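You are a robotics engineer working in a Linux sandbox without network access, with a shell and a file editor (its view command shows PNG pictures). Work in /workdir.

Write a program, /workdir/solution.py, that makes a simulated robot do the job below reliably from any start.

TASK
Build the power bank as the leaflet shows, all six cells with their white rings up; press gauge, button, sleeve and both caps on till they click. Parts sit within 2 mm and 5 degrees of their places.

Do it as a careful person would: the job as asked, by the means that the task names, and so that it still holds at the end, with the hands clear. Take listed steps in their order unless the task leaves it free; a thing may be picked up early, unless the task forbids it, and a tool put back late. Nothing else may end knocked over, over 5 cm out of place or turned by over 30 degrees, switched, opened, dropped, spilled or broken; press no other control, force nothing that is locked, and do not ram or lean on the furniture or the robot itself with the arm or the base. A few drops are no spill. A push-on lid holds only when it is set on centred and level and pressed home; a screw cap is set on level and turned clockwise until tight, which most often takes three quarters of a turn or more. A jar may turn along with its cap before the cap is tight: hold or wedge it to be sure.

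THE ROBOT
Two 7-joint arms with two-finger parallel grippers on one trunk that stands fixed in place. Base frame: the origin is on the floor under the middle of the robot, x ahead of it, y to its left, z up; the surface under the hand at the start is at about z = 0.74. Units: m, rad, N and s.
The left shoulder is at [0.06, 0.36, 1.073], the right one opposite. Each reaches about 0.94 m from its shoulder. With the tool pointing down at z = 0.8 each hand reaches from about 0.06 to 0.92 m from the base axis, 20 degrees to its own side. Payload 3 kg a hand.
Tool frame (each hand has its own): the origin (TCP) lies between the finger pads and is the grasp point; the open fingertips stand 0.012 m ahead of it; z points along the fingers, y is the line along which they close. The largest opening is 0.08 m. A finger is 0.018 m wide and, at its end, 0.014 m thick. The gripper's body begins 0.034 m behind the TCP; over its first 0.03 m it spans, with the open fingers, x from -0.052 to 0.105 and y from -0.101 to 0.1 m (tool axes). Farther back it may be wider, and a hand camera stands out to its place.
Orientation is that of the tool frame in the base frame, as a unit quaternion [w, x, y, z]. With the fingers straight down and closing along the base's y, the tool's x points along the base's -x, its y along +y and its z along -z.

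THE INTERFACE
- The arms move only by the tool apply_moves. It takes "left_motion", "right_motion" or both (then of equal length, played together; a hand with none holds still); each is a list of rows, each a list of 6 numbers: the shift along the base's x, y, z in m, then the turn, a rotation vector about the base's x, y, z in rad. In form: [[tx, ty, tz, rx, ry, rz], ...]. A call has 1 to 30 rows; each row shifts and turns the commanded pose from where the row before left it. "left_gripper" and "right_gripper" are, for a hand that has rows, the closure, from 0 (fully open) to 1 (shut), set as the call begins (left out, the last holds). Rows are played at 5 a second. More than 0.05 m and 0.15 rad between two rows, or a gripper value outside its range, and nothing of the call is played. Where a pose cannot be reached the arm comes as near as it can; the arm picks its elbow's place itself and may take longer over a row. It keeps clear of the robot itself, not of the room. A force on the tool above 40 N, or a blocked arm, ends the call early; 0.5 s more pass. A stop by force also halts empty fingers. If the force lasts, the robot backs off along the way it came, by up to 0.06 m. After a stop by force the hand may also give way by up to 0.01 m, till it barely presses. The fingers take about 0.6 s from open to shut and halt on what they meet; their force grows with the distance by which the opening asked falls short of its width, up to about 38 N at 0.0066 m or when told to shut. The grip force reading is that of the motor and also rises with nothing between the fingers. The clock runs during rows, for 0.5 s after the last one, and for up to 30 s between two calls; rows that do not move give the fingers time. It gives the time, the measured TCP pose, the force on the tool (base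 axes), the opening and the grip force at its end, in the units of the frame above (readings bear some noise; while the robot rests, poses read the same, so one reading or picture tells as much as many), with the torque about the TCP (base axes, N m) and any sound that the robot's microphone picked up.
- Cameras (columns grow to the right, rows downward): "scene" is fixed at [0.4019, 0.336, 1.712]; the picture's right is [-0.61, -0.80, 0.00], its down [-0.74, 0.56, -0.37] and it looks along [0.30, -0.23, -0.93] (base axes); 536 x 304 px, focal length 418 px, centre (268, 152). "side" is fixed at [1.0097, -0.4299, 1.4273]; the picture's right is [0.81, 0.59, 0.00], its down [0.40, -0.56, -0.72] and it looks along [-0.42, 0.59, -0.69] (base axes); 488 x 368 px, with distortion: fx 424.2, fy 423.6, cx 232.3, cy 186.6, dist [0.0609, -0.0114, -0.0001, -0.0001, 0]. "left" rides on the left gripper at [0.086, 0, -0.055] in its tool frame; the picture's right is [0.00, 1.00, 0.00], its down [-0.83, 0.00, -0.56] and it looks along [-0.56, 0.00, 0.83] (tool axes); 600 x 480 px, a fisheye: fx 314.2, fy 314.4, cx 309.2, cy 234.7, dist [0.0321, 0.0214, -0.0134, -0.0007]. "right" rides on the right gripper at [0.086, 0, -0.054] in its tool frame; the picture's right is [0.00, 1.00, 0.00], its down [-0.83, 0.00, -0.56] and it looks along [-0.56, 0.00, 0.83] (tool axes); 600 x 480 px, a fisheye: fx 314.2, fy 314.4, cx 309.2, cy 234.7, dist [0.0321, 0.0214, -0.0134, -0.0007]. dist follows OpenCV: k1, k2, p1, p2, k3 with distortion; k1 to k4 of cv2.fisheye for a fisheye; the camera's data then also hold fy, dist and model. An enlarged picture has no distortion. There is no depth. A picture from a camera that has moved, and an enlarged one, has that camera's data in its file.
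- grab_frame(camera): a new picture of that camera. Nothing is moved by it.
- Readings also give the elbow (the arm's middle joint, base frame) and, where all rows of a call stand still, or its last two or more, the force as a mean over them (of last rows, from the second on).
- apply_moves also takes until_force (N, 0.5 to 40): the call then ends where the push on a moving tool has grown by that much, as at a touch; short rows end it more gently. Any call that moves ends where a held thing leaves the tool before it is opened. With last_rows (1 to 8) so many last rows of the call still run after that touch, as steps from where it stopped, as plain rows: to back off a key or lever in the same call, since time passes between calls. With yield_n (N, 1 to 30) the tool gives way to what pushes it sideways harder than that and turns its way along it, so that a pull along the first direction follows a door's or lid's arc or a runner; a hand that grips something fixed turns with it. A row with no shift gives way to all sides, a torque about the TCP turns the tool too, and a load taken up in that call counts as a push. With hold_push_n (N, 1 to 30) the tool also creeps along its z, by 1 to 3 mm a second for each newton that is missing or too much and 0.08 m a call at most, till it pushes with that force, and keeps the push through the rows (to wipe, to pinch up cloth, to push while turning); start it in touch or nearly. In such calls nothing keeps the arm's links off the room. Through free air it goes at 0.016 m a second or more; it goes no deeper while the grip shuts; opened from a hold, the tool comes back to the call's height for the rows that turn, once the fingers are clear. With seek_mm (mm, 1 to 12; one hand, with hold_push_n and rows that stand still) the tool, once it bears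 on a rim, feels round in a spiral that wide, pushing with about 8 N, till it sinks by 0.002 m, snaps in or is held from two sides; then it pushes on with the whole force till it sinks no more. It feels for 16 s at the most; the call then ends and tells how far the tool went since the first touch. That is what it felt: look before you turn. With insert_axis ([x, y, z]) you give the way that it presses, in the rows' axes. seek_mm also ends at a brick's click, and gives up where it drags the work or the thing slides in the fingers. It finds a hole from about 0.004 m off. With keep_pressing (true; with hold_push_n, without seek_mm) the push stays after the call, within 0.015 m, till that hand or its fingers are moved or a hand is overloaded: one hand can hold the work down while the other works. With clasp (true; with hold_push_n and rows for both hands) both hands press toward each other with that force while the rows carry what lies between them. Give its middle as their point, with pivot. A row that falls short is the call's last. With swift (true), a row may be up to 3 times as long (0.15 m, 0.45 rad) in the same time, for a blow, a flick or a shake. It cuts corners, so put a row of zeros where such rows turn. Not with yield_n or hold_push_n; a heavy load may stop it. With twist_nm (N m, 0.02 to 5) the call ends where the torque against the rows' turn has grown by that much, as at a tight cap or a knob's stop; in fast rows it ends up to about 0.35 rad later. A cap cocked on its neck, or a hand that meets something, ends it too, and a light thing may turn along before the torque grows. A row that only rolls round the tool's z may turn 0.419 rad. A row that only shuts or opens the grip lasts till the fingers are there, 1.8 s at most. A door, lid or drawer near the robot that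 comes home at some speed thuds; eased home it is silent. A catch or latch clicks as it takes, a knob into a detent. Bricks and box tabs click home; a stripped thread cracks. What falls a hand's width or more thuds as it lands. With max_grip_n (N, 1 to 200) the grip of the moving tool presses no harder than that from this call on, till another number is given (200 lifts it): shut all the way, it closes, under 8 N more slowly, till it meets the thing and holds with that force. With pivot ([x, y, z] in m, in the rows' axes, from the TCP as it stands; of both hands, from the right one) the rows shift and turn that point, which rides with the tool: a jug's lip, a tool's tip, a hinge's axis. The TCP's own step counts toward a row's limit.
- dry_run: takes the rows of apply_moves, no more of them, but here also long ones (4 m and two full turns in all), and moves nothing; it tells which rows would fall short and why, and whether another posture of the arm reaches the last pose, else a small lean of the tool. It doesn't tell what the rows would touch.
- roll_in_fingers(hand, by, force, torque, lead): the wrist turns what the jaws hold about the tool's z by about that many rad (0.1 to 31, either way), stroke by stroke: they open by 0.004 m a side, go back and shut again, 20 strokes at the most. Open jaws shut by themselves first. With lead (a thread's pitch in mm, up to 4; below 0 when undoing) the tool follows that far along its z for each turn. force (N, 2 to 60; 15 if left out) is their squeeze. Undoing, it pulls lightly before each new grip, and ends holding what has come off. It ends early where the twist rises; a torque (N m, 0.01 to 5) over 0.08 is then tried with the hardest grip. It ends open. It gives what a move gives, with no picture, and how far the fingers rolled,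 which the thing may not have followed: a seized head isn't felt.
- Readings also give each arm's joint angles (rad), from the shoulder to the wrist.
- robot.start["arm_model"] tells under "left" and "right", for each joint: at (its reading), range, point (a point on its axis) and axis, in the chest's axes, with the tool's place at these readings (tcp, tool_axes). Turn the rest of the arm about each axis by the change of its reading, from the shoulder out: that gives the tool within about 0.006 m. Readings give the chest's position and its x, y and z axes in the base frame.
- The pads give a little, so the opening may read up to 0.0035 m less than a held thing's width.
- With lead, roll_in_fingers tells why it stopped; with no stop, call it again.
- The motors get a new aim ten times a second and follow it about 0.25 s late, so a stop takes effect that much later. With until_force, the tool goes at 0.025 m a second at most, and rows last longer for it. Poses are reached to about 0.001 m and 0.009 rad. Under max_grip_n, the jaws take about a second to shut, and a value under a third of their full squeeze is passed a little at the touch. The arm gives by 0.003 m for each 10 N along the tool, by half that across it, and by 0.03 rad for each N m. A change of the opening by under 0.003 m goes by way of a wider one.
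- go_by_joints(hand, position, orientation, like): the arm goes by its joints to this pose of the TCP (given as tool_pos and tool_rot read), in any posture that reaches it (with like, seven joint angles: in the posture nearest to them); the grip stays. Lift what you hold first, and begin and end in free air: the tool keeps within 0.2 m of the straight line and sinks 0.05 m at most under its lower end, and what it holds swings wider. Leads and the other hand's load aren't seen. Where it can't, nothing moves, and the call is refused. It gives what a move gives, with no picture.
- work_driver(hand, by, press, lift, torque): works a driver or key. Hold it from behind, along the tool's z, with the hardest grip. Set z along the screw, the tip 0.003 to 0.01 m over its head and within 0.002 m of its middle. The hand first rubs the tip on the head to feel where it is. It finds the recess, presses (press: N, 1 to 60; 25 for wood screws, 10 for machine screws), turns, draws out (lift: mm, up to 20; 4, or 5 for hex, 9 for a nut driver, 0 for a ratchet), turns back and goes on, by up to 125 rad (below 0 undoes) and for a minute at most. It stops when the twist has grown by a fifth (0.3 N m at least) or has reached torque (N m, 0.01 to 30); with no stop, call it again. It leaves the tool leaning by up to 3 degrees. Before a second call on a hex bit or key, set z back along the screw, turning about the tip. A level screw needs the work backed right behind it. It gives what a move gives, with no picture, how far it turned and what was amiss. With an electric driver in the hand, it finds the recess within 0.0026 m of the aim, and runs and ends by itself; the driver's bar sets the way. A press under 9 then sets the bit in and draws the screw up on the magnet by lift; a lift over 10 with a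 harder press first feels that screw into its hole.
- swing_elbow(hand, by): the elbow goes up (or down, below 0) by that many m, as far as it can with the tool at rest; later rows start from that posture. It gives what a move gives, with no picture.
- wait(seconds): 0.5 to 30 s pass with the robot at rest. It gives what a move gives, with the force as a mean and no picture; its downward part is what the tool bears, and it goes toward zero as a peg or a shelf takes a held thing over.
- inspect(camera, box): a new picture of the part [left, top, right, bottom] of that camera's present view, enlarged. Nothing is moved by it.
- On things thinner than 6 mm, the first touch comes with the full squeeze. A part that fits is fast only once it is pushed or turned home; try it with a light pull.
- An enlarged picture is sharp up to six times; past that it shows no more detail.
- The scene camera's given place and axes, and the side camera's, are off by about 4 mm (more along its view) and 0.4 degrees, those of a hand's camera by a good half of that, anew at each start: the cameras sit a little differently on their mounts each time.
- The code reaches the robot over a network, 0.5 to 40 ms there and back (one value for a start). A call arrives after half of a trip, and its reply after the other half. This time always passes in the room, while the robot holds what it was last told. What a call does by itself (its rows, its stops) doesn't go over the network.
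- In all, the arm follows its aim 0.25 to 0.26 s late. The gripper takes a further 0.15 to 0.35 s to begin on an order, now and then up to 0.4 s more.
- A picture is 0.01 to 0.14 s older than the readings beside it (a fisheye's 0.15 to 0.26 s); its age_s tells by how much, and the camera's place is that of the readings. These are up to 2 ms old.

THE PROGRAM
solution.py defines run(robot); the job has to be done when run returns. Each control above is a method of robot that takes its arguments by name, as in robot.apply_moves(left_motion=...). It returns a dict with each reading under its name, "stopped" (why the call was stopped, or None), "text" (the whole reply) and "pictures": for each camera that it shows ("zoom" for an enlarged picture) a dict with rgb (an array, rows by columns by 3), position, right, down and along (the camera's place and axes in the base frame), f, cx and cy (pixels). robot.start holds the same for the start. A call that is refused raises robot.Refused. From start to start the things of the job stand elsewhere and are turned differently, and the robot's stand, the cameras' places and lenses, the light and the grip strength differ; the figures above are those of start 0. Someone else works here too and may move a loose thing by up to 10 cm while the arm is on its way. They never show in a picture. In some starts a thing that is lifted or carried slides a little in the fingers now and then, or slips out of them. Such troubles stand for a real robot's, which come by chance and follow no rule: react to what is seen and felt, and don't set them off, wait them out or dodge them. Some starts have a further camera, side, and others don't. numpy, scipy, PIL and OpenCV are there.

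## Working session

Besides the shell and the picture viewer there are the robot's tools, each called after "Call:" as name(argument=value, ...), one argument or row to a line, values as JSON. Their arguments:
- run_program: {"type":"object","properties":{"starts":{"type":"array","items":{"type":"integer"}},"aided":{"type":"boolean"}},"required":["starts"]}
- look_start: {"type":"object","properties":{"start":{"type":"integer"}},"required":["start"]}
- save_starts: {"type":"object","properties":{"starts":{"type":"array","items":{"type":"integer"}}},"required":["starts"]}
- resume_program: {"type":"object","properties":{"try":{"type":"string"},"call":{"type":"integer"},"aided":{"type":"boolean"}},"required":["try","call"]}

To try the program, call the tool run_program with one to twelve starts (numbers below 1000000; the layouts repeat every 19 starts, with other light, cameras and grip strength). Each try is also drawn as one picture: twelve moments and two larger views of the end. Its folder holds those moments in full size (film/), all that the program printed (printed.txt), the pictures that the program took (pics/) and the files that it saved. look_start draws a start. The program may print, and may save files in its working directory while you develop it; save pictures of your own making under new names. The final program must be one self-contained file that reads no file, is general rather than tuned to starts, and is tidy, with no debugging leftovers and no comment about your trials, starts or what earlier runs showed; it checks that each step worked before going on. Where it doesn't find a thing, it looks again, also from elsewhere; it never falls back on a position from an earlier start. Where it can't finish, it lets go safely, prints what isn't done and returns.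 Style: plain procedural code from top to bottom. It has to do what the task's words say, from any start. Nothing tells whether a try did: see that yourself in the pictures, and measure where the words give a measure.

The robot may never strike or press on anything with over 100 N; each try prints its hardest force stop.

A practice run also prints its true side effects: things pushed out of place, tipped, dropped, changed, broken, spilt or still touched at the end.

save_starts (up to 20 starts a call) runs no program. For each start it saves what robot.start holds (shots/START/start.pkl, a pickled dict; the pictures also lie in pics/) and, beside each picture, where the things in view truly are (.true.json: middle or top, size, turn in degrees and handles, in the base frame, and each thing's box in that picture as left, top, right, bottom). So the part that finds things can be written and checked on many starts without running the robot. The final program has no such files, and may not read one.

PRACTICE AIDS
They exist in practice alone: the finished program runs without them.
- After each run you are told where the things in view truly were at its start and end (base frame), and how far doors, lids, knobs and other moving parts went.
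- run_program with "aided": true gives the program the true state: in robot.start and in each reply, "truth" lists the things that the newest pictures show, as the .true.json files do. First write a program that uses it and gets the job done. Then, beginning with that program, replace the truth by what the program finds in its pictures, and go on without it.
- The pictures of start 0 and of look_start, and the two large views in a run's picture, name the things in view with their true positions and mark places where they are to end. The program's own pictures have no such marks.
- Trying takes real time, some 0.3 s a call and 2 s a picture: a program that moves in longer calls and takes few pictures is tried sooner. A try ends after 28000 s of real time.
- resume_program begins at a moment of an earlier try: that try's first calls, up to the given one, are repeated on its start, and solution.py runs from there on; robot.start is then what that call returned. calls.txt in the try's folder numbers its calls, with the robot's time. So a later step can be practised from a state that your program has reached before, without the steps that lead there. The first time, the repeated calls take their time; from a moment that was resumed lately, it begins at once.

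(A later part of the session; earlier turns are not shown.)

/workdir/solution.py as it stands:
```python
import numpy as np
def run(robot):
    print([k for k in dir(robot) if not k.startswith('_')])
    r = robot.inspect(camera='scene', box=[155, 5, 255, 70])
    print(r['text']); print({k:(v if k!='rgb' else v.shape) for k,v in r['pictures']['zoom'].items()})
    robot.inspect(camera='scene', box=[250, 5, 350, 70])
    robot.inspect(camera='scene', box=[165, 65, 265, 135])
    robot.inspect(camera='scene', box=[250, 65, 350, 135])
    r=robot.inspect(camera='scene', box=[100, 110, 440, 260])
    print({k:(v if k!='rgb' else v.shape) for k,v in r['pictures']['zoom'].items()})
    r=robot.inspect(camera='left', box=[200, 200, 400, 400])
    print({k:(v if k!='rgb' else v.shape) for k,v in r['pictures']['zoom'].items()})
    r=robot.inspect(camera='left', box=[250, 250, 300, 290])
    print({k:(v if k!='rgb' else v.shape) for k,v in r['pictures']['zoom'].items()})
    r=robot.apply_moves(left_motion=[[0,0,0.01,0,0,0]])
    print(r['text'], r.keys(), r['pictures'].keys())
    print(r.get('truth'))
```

View /workdir/pics/m.png

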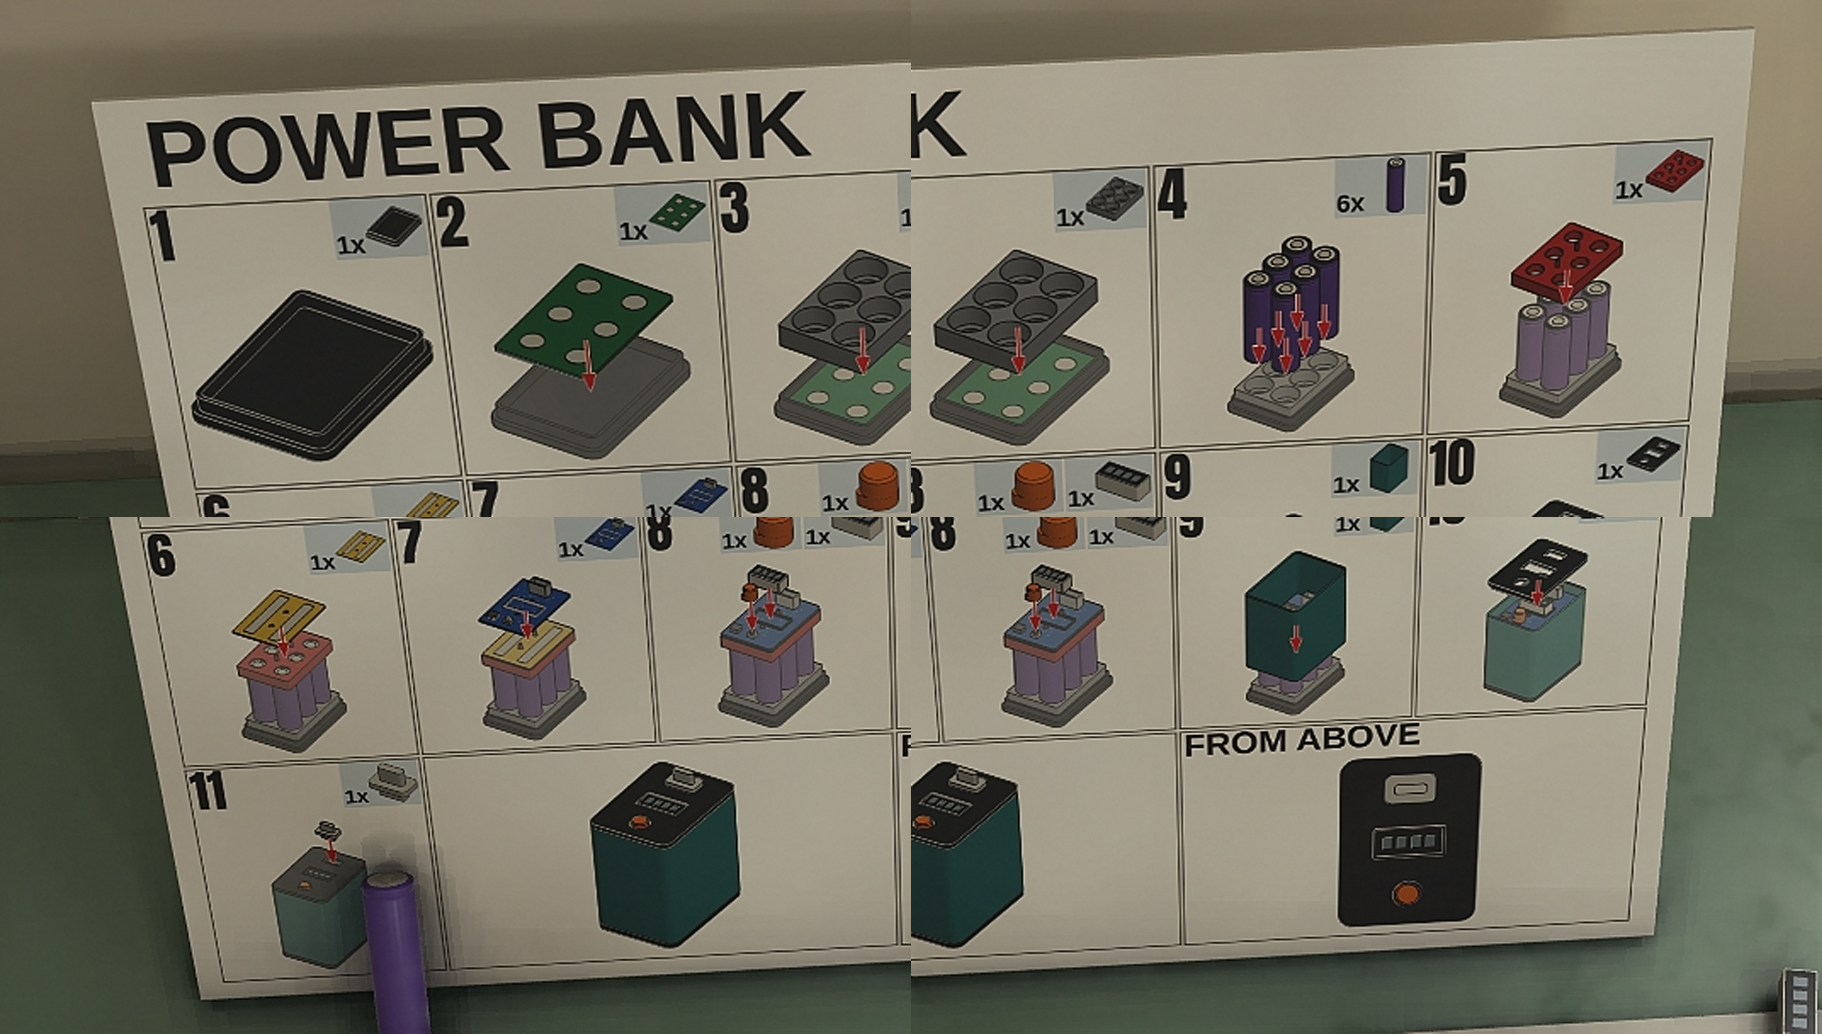

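View /workdir/runs/002_start2/film.png

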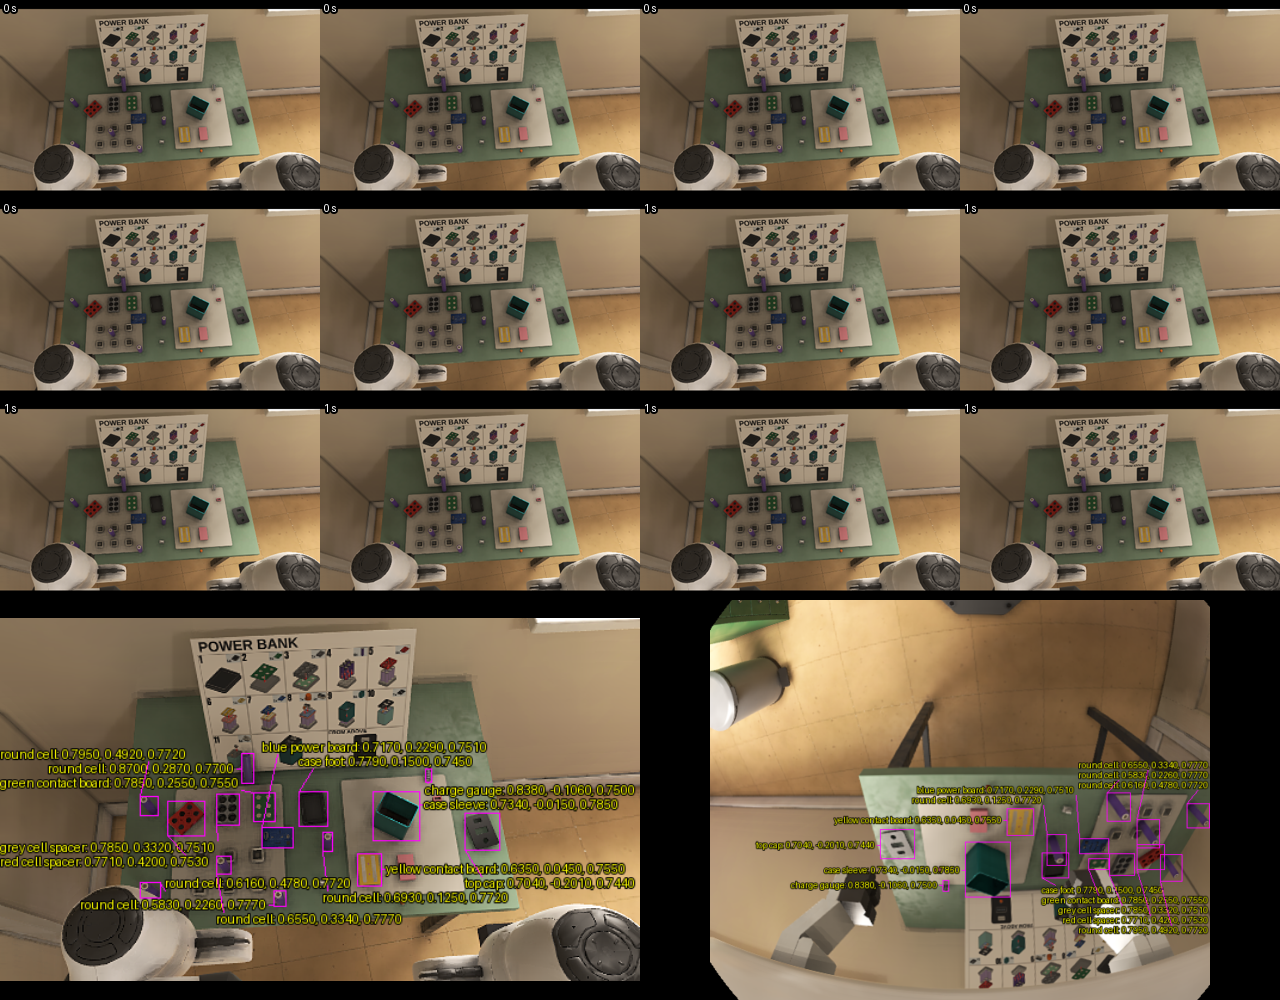

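```bash
mkdir -p /workdir/dev; cd /workdir; cat > dev/xlib.py <<'EOF'
import numpy as np, cv2, json, pickle, time
from scipy.spatial.transform import Rotation as Rot
S = {}
def Rz(a): return Rot.from_rotvec([0,0,a]).as_matrix()
DOWN = np.diag([-1.,1.,-1.])
def pose(h):
    r=S['r']; q=r[h+'_tool_rot']
    return np.array(r[h+'_tool_pos']), Rot.from_quat([q[1],q[2],q[3],q[0]]).as_matrix()
def init(robot):
    S['robot']=robot; S['r']=robot.start; S['mount']={}; S['lens']={}
    for h in ('left','right'):
        if h not in robot.start['pictures']:
            pic=robot.grab_frame(camera=h)['pictures'][h]
        else: pic=robot.start['pictures'][h]
        p,R=pose(h)
        C=np.array([pic['right'],pic['down'],pic['along']]).T
        S['mount'][h]=(R.T@(pic['position']-p), R.T@C); S['lens'][h]=pic
def call(h, rows, grip=None, **kw):
    a={h+'_motion':[[float(x) for x in r] for r in rows]}
    if grip is not None: a[h+'_gripper']=float(grip)
    r=S['robot'].apply_moves(**a,**kw); S['r']=r
    return r
def goto(h,p,R=None,step=0.04,turn=0.13,**kw):
    p0,R0=pose(h)
    if R is None: R=R0
    d=np.array(p)-p0; w=Rot.from_matrix(R@R0.T).as_rotvec()
    n=int(max(1,np.ceil(np.linalg.norm(d)/step),np.ceil(np.linalg.norm(w)/turn)))
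    row=np.r_[d,w]/n
    while n>0:
        r=call(h,[row]*min(n,30),**kw); n-=30
        if r['stopped']: print('STOP',r['stopped']); break
    return r
def fish(h,P):
    p,R=pose(h); t,C=S['mount'][h]; L=S['lens'][h]
    v=(np.atleast_2d(P)-(p+R@t))@(R@C)
    r=np.hypot(v[:,0],v[:,1])+1e-12; th=np.arctan2(r,v[:,2]); k=L['dist']
    td=th*(1+k[0]*th**2+k[1]*th**4+k[2]*th**6+k[3]*th**8)
    return np.c_[L['cx']+L['f']*td*v[:,0]/r, L['cy']+L['fy']*td*v[:,1]/r]
def zoom(h,P,rad,tag=None):
    u=fish(h,P)[0]; p,R=pose(h); d=np.linalg.norm(p+R@S['mount'][h][0]-P)
    s=max(12,314*rad/d)
    box=[int(max(0,u[0]-s)),int(max(0,u[1]-s)),int(min(600,u[0]+s)),int(min(480,u[1]+s))]
    r=S['robot'].inspect(camera=h,box=box); z=r['pictures']['zoom']
    if tag:
        cv2.imwrite(tag+'.png',z['rgb'][:,:,::-1])
        m={k:(v.tolist() if hasattr(v,'tolist') else v) for k,v in z.items() if k!='rgb'}
        m.update(hand=h,tp=p.tolist(),tR=R.tolist(),box=box,gap=S['r'][h+'_finger_gap'])
        json.dump(m,open(tag+'.json','w'))
    return z
def view(h,P,az,el_off,dist,tilt=0.):
    """camera at angle el_off from the vertical; az is the tool's yaw"""
    R=Rz(az)@Rot.from_rotvec([0,-tilt,0]).as_matrix()@DOWN
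    c=np.array(P)+dist*(Rz(az)@np.array([-np.sin(el_off),0,np.cos(el_off)]))
    goto(h,c-R@S['mount'][h][0],R)
    call(h,[[0]*6]*2)
def thing(name,k=0):
    return [t for t in S['r']['truth'] if name in t['name']][k]
EOF
cat > dev/e1.py <<'EOF'
def run(robot):
    init(robot)
    T={n:np.array(thing(n)['centre']) for n in ['foot','green','grey','red','yellow','blue','gauge','button','sleeve','top cap']}
    T['dust']=np.array([0.612,0.135,0.748]); T['holder']=np.array([0.775,-0.115,0.75]); T['cell']=np.array([0.655,0.334,0.79]); T['pink']=np.array([0.635,-0.025,0.75])
    t0=time.time()
    for h,names in (('left',['dust','yellow','foot','blue','green','grey','red','cell']),('right',['button','pink','sleeve','gauge','holder','top cap'])):
        for n in names:
            P=T[n]; rad={'dust':0.025,'button':0.02,'gauge':0.025,'holder':0.025,'sleeve':0.075}.get(n,0.05)
            d=0.2
            for k,(az,el,dd) in enumerate([(0,0.2,0.175),(0,0.75,0.24),(1.2 if h=='right' else -1.2,0.65,0.22),(-0.9 if h=='right' else 0.9,0.65,0.22)]):
                view(h,P,az,el,dd)
                zoom(h,P,rad,f"{n.replace(' ','')}_{k}")
                print(n,k,pose(h)[0],S['r'][h+'_tool_rot'],S['r']['time'],round(time.time()-t0,1))
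        goto(h,[0.45,0.45 if h=='left' else -0.3,1.0],DOWN)
    h='left'
    for row in ([0.001,0,0,0,0,0],[0.0003,0,0,0,0,0],[0.0003,0,0,0,0,0],[0,0,0,0,0,0],[0,0.0003,0,0,0,0],[0,0.0003,0,0,0,0.003],[0,0,0.0003,0,0,0.003],[0,0,0,0,0,0],[0.04,0,0,0,0,0],[0,0,0,0,0,0],[0,0,0,0,0,0],[0,0,0,0,0,0]):
        r=call(h,[row]); print(row,r['left_tool_pos'],r['left_tool_rot'])
EOF
cat dev/xlib.py dev/e1.py > solution.py
```

```text
(no output)
```

Call:
run_program(
  starts=[2],
  aided=true,
)

```text
start 2: the program ran to its end; ended at 215 s after 182 calls; force stops 0; side effects: none; picture: runs/003_start2/film.png
truly, at the start (base frame, m): case foot middle [0.779, 0.15, 0.745], turned -85.0 degrees; green contact board middle [0.785, 0.255, 0.755], turned -90.0 degrees; grey cell spacer middle [0.785, 0.332, 0.751], turned -90.0 degrees; red cell spacer middle [0.771, 0.42, 0.753], turned -137.0 degrees; round cell middle [0.693, 0.125, 0.772], turned -117.0 degrees; round cell middle [0.616, 0.478, 0.772], turned 15.0 degrees; round cell middle [0.87, 0.287, 0.77], turned -89.0 degrees; round cell middle [0.583, 0.226, 0.777], turned -101.0 degrees; round cell middle [0.795, 0.492, 0.772], turned 33.0 degrees; round cell middle [0.655, 0.334, 0.777], turned -95.0 degrees; yellow contact board middle [0.635, 0.045, 0.755], turned -90.0 degrees; blue power board middle [0.717, 0.229, 0.751], turned -1.0 degrees; charge gauge middle [0.838, -0.106, 0.75], turned 170.0 degrees; orange button middle [0.566, -0.016, 0.745], turned 91.0 degrees; case sleeve middle [0.734, -0.015, 0.785], turned -32.0 degrees; top cap middle [0.704, -0.201, 0.744], turned -78.0 degrees
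truly, at the end (base frame, m): case foot middle [0.779, 0.15, 0.745], turned -85.0 degrees; green contact board middle [0.785, 0.255, 0.755], turned -90.0 degrees; grey cell spacer middle [0.785, 0.332, 0.751], turned -90.0 degrees; red cell spacer middle [0.771, 0.42, 0.753], turned -137.0 degrees; round cell middle [0.693, 0.125, 0.772], turned -117.0 degrees; round cell middle [0.616, 0.478, 0.772], turned 15.0 degrees; round cell middle [0.87, 0.287, 0.77], turned -89.0 degrees; round cell middle [0.583, 0.226, 0.777], turned -101.0 degrees; round cell middle [0.795, 0.492, 0.772], turned 33.0 degrees; round cell middle [0.655, 0.334, 0.777], turned -95.0 degrees; yellow contact board middle [0.635, 0.045, 0.755], turned -90.0 degrees; blue power board middle [0.717, 0.229, 0.751], turned -1.0 degrees; charge gauge middle [0.838, -0.106, 0.75], turned 170.0 degrees; orange button middle [0.566, -0.016, 0.745], turned 91.0 degrees; case sleeve middle [0.734, -0.015, 0.785], turned -32.0 degrees; top cap middle [0.704, -0.201, 0.744], turned -78.0 degrees
4 193.5
button 3 [0.5375 0.0195 0.8642] [-0.002, 0.434, 0.901, -0.001] 133.3 199.4
pink 0 [ 0.685  -0.0252  0.8648] [-0.001, 0.002, 1.0, 0.002] 136.3 203.9
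pink 1 [ 0.557  -0.0259  0.87  ] [0.003, -0.002, 1.0, 0.0] 138.6 207.4
pink 2 [ 0.6186 -0.0686  0.8688] [0.001, -0.563, 0.827, -0.001] 142.1 212.5
pink 3 [0.6046 0.0116 0.869 ] [-0.003, 0.434, 0.901, 0.0] 146.9 218.0
sleeve 0 [ 0.7859 -0.0157  0.9004] [0.0, 0.001, 1.0, 0.002] 149.9 222.4
sleeve 1 [ 0.6553 -0.0163  0.9063] [0.002, -0.004, 1.0, -0.002] 152.5 225.9
sleeve 2 [ 0.718  -0.0582  0.9031] [0.0, -0.563, 0.827, 0.002] 155.9 230.3
sleeve 3 [0.7046 0.021  0.9046] [-0.002, 0.434, 0.901, 0.001] 160.9 235.7
gauge 0 [ 0.8048 -0.0497  0.8829] [0.0, 0.202, 0.979, -0.001] 163.4 239.4
gauge 1 [ 0.7596 -0.1061  0.8697] [-0.001, -0.001, 1.0, -0.001] 165.8 242.8
gauge 2 [ 0.8219 -0.1495  0.8703] [0.0, -0.563, 0.826, 0.003] 169.6 247.6
gauge 3 [ 0.8086 -0.0701  0.8681] [0.0, 0.434, 0.901, 0.003] 174.4 254.0
holder 0 [ 0.8258 -0.1155  0.8659] [0.0, 0.002, 1.0, -0.001] 177.5 258.5
holder 1 [ 0.697  -0.1171  0.8697] [0.0, 0.002, 1.0, -0.001] 180.1 262.0
holder 2 [ 0.7583 -0.1572  0.8704] [-0.002, -0.566, 0.825, 0.0] 183.6 266.5
holder 3 [ 0.7445 -0.0794  0.8686] [0.001, 0.434, 0.901, -0.002] 188.5 272.3
top cap 0 [ 0.755  -0.2018  0.8594] [-0.001, 0.002, 1.0, 0.002] 191.4 276.8
top cap 1 [ 0.6268 -0.2018  0.8641] [0.001, -0.002, 1.0, -0.003] 193.9 280.9
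top cap 2 [ 0.6872 -0.2442  0.8629] [-0.001, -0.565, 0.825, -0.001] 197.4 286.8
top cap 3 [ 0.6741 -0.1645  0.8626] [0.0, 0.436, 0.9, -0.001] 202.4 294.5
[0.001, 0, 0, 0, 0, 0] [0.4505, 0.4493, 0.9991] [-0.002, -0.001, 1.0, -0.003]
[0.0003, 0, 0, 0, 0, 0] [0.4506, 0.4494, 0.9991] [-0.002, -0.001, 1.0, -0.003]
[0.0003, 0, 0, 0, 0, 0] [0.4506, 0.4494, 0.9991] [-0.002, -0.001, 1.0, -0.003]
[0, 0, 0, 0, 0, 0] [0.4506, 0.4494, 0.9991] [-0.002, -0.001, 1.0, -0.003]
[0, 0.0003, 0, 0, 0, 0] [0.4517, 0.4495, 0.9993] [-0.002, -0.001, 1.0, -0.003]
[0, 0.0003, 0, 0, 0, 0.003] [0.4516, 0.4496, 0.9997] [-0.002, -0.001, 1.0, -0.004]
[0, 0, 0.0003, 0, 0, 0.003] [0.4516, 0.4496, 0.9996] [-0.002, -0.005, 1.0, -0.003]
[0, 0, 0, 0, 0, 0] [0.4516, 0.4499, 1.0009] [-0.002, -0.005, 1.0, -0.003]
[0.04, 0, 0, 0, 0, 0] [0.4913, 0.4503, 1.0008] [-0.003, -0.005, 1.0, -0.003]
[0, 0, 0, 0, 0, 0] [0.4909, 0.4503, 1.0007] [-0.002, -0.005, 1.0, -0.003]
[0, 0, 0, 0, 0, 0] [0.491, 0.4503, 1.0007] [-0.002, -0.005, 1.0, -0.003]
[0, 0, 0, 0, 0, 0] [0.4909, 0.4503, 1.0007] [-0.002, -0.005, 1.0, -0.003]
```

```bash
cd /workdir; ls runs/003_start2 | head -8; cat > dev/mont.py <<'EOF'
import cv2,numpy as np,sys
def mont(files,cols,size=480,out='/workdir/pics/m.png',label=False):
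    ims=[]
    for f in files:
        im=cv2.imread(f) if isinstance(f,str) else f
        s=size/max(im.shape[:2]); im=cv2.resize(im,None,fx=s,fy=s,interpolation=cv2.INTER_AREA if s<1 else cv2.INTER_CUBIC)
        if label and isinstance(f,str): cv2.putText(im,f.split('/')[-1][:-4],(4,14),0,0.5,(0,255,255),1)
        ims.append(im)
    H=max(i.shape[0] for i in ims); W=max(i.shape[1] for i in ims)
    ims=[cv2.copyMakeBorder(i,0,H-i.shape[0],0,W-i.shape[1],0) for i in ims]
    while len(ims)%cols: ims.append(np.zeros_like(ims[0]))
    cv2.imwrite(out,np.vstack([np.hstack(ims[i:i+cols]) for i in range(0,len(ims),cols)]))
if __name__=='__main__':
    mont(sys.argv[3:],int(sys.argv[1]),int(sys.argv[2]),label=True)
EOF
cd runs/003_start2; python3 ../../dev/mont.py 4 480 foot_?.png green_?.png grey_?.png red_?.png
```

```text
blue_0.json
blue_0.png
blue_1.json
blue_1.png
blue_2.json
blue_2.png
blue_3.json
blue_3.png
```

View /workdir/pics/m.png

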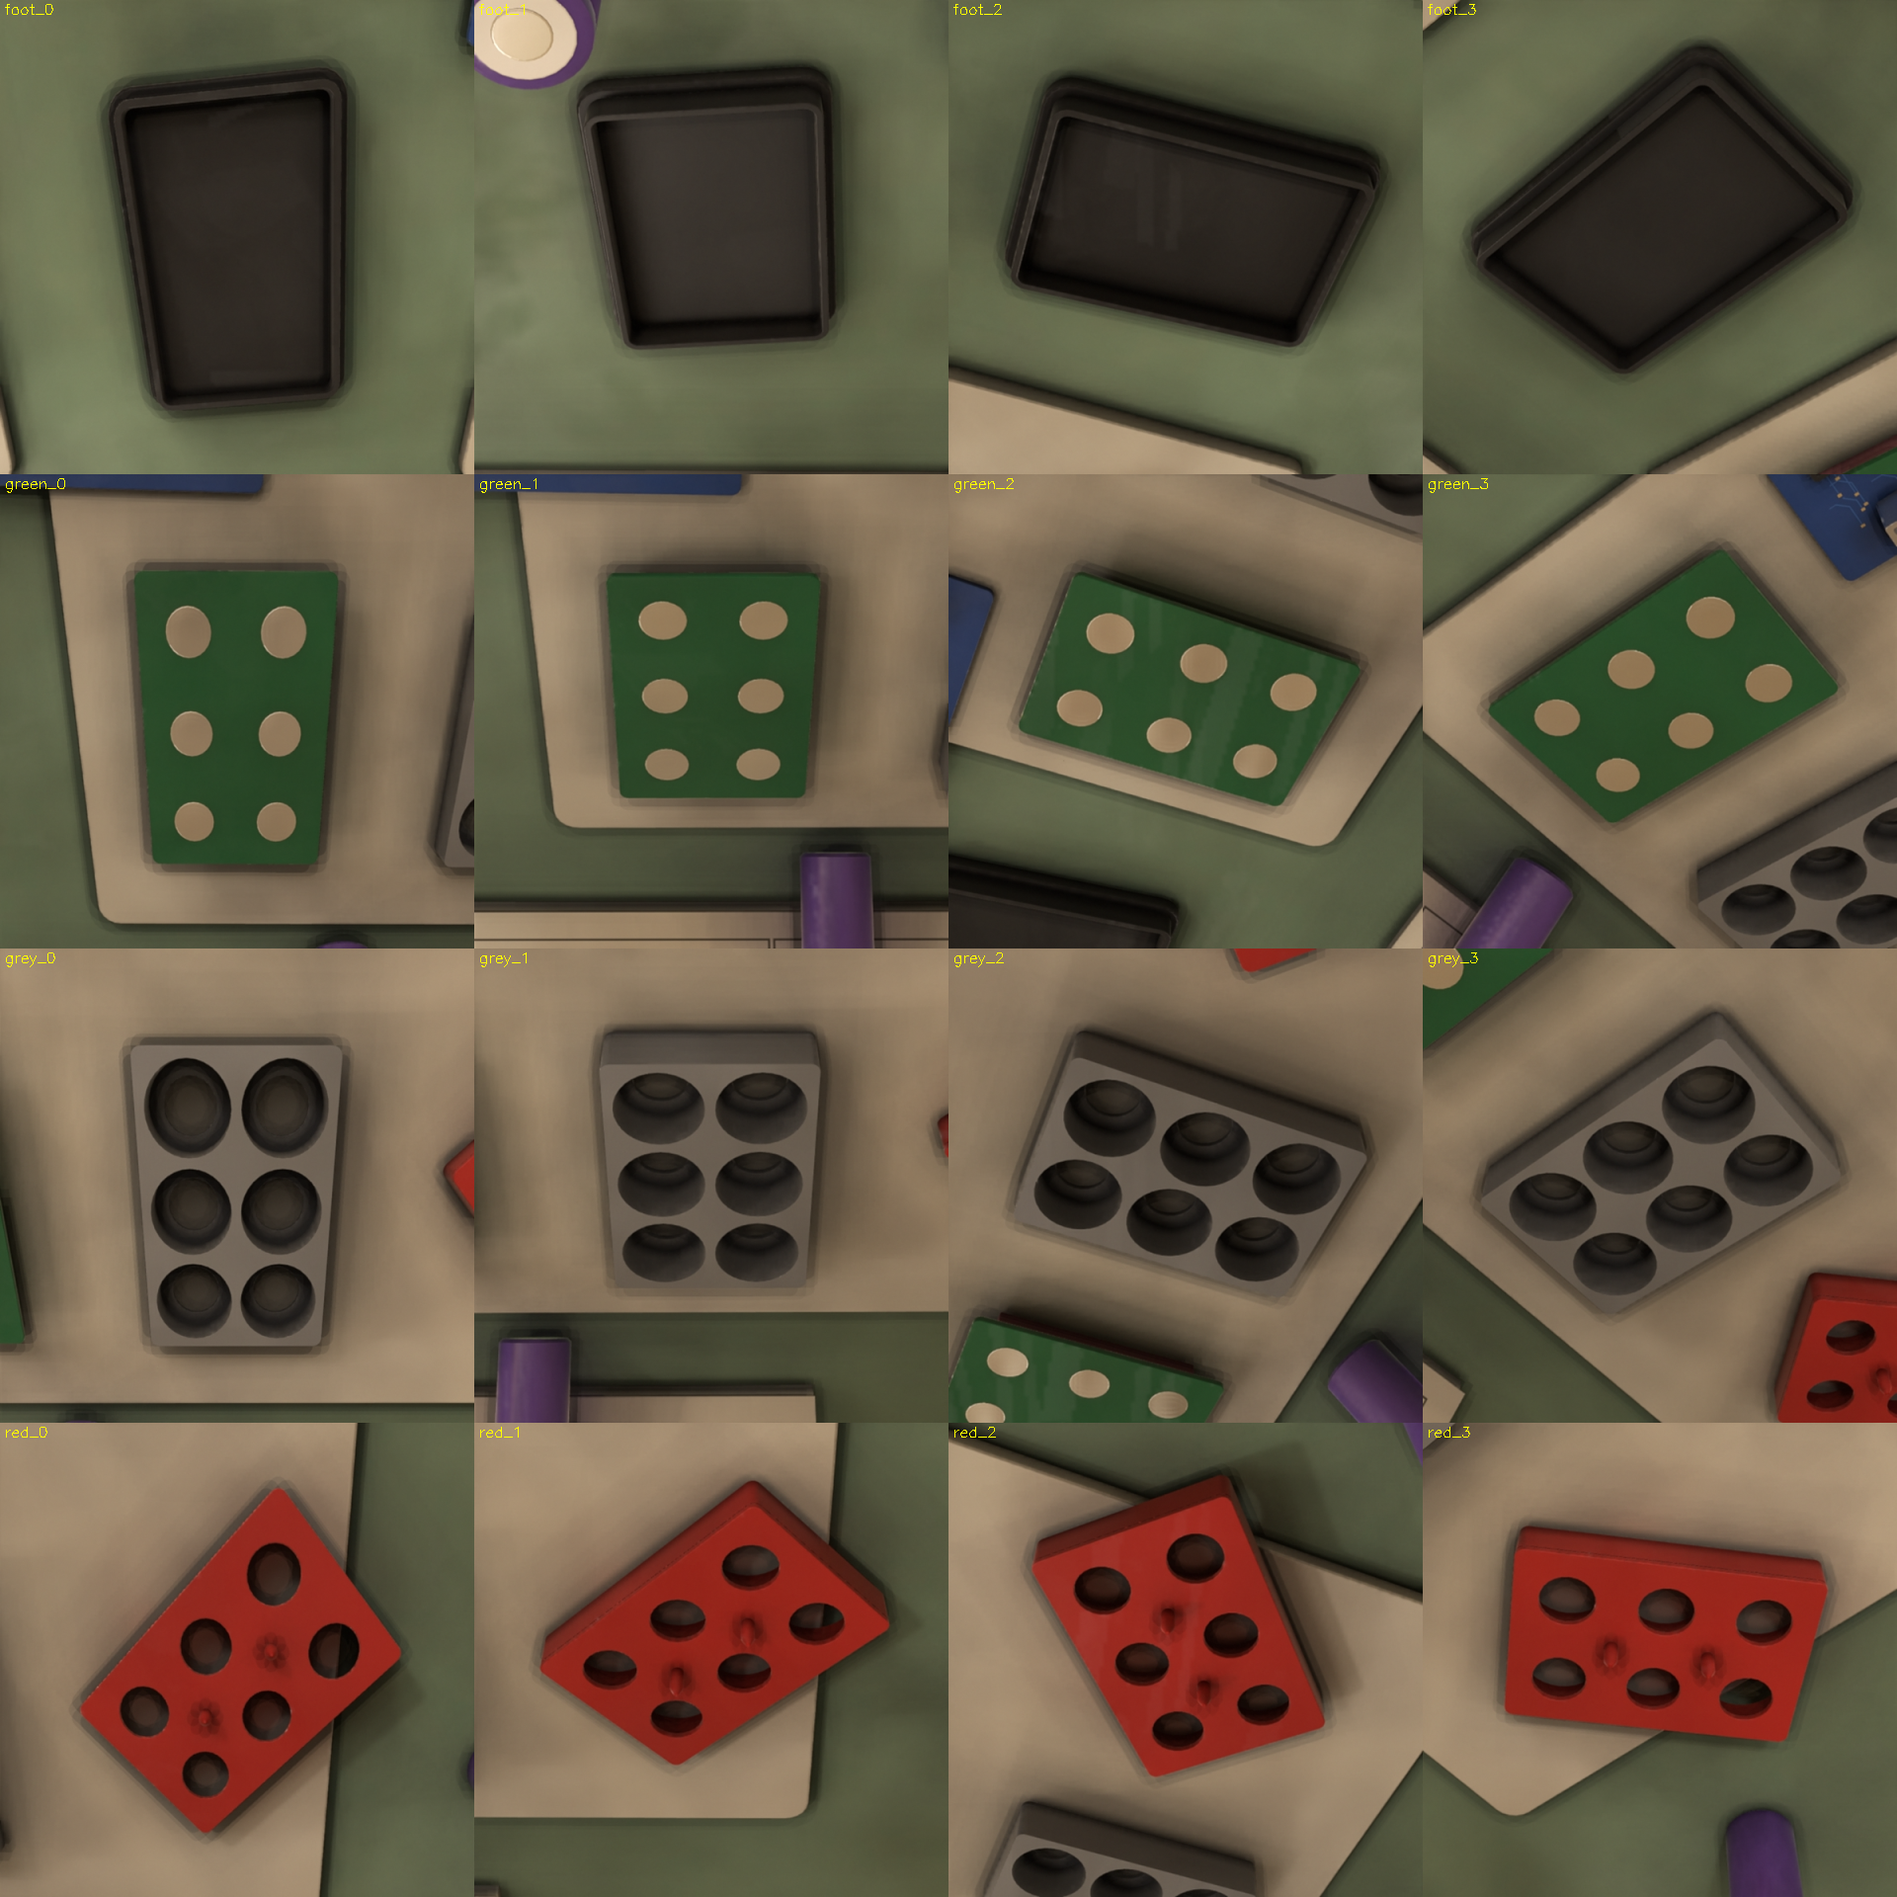

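```bash
cd /workdir/runs/003_start2; python3 ../../dev/mont.py 4 480 yellow_?.png blue_?.png sleeve_?.png topcap_?.png; cp ../../pics/m.png ../../pics/m1.png; python3 ../../dev/mont.py 6 320 dust_?.png button_?.png gauge_?.png holder_?.png cell_?.png pink_?.png
```

```text
(no output)
```

View /workdir/pics/m1.png

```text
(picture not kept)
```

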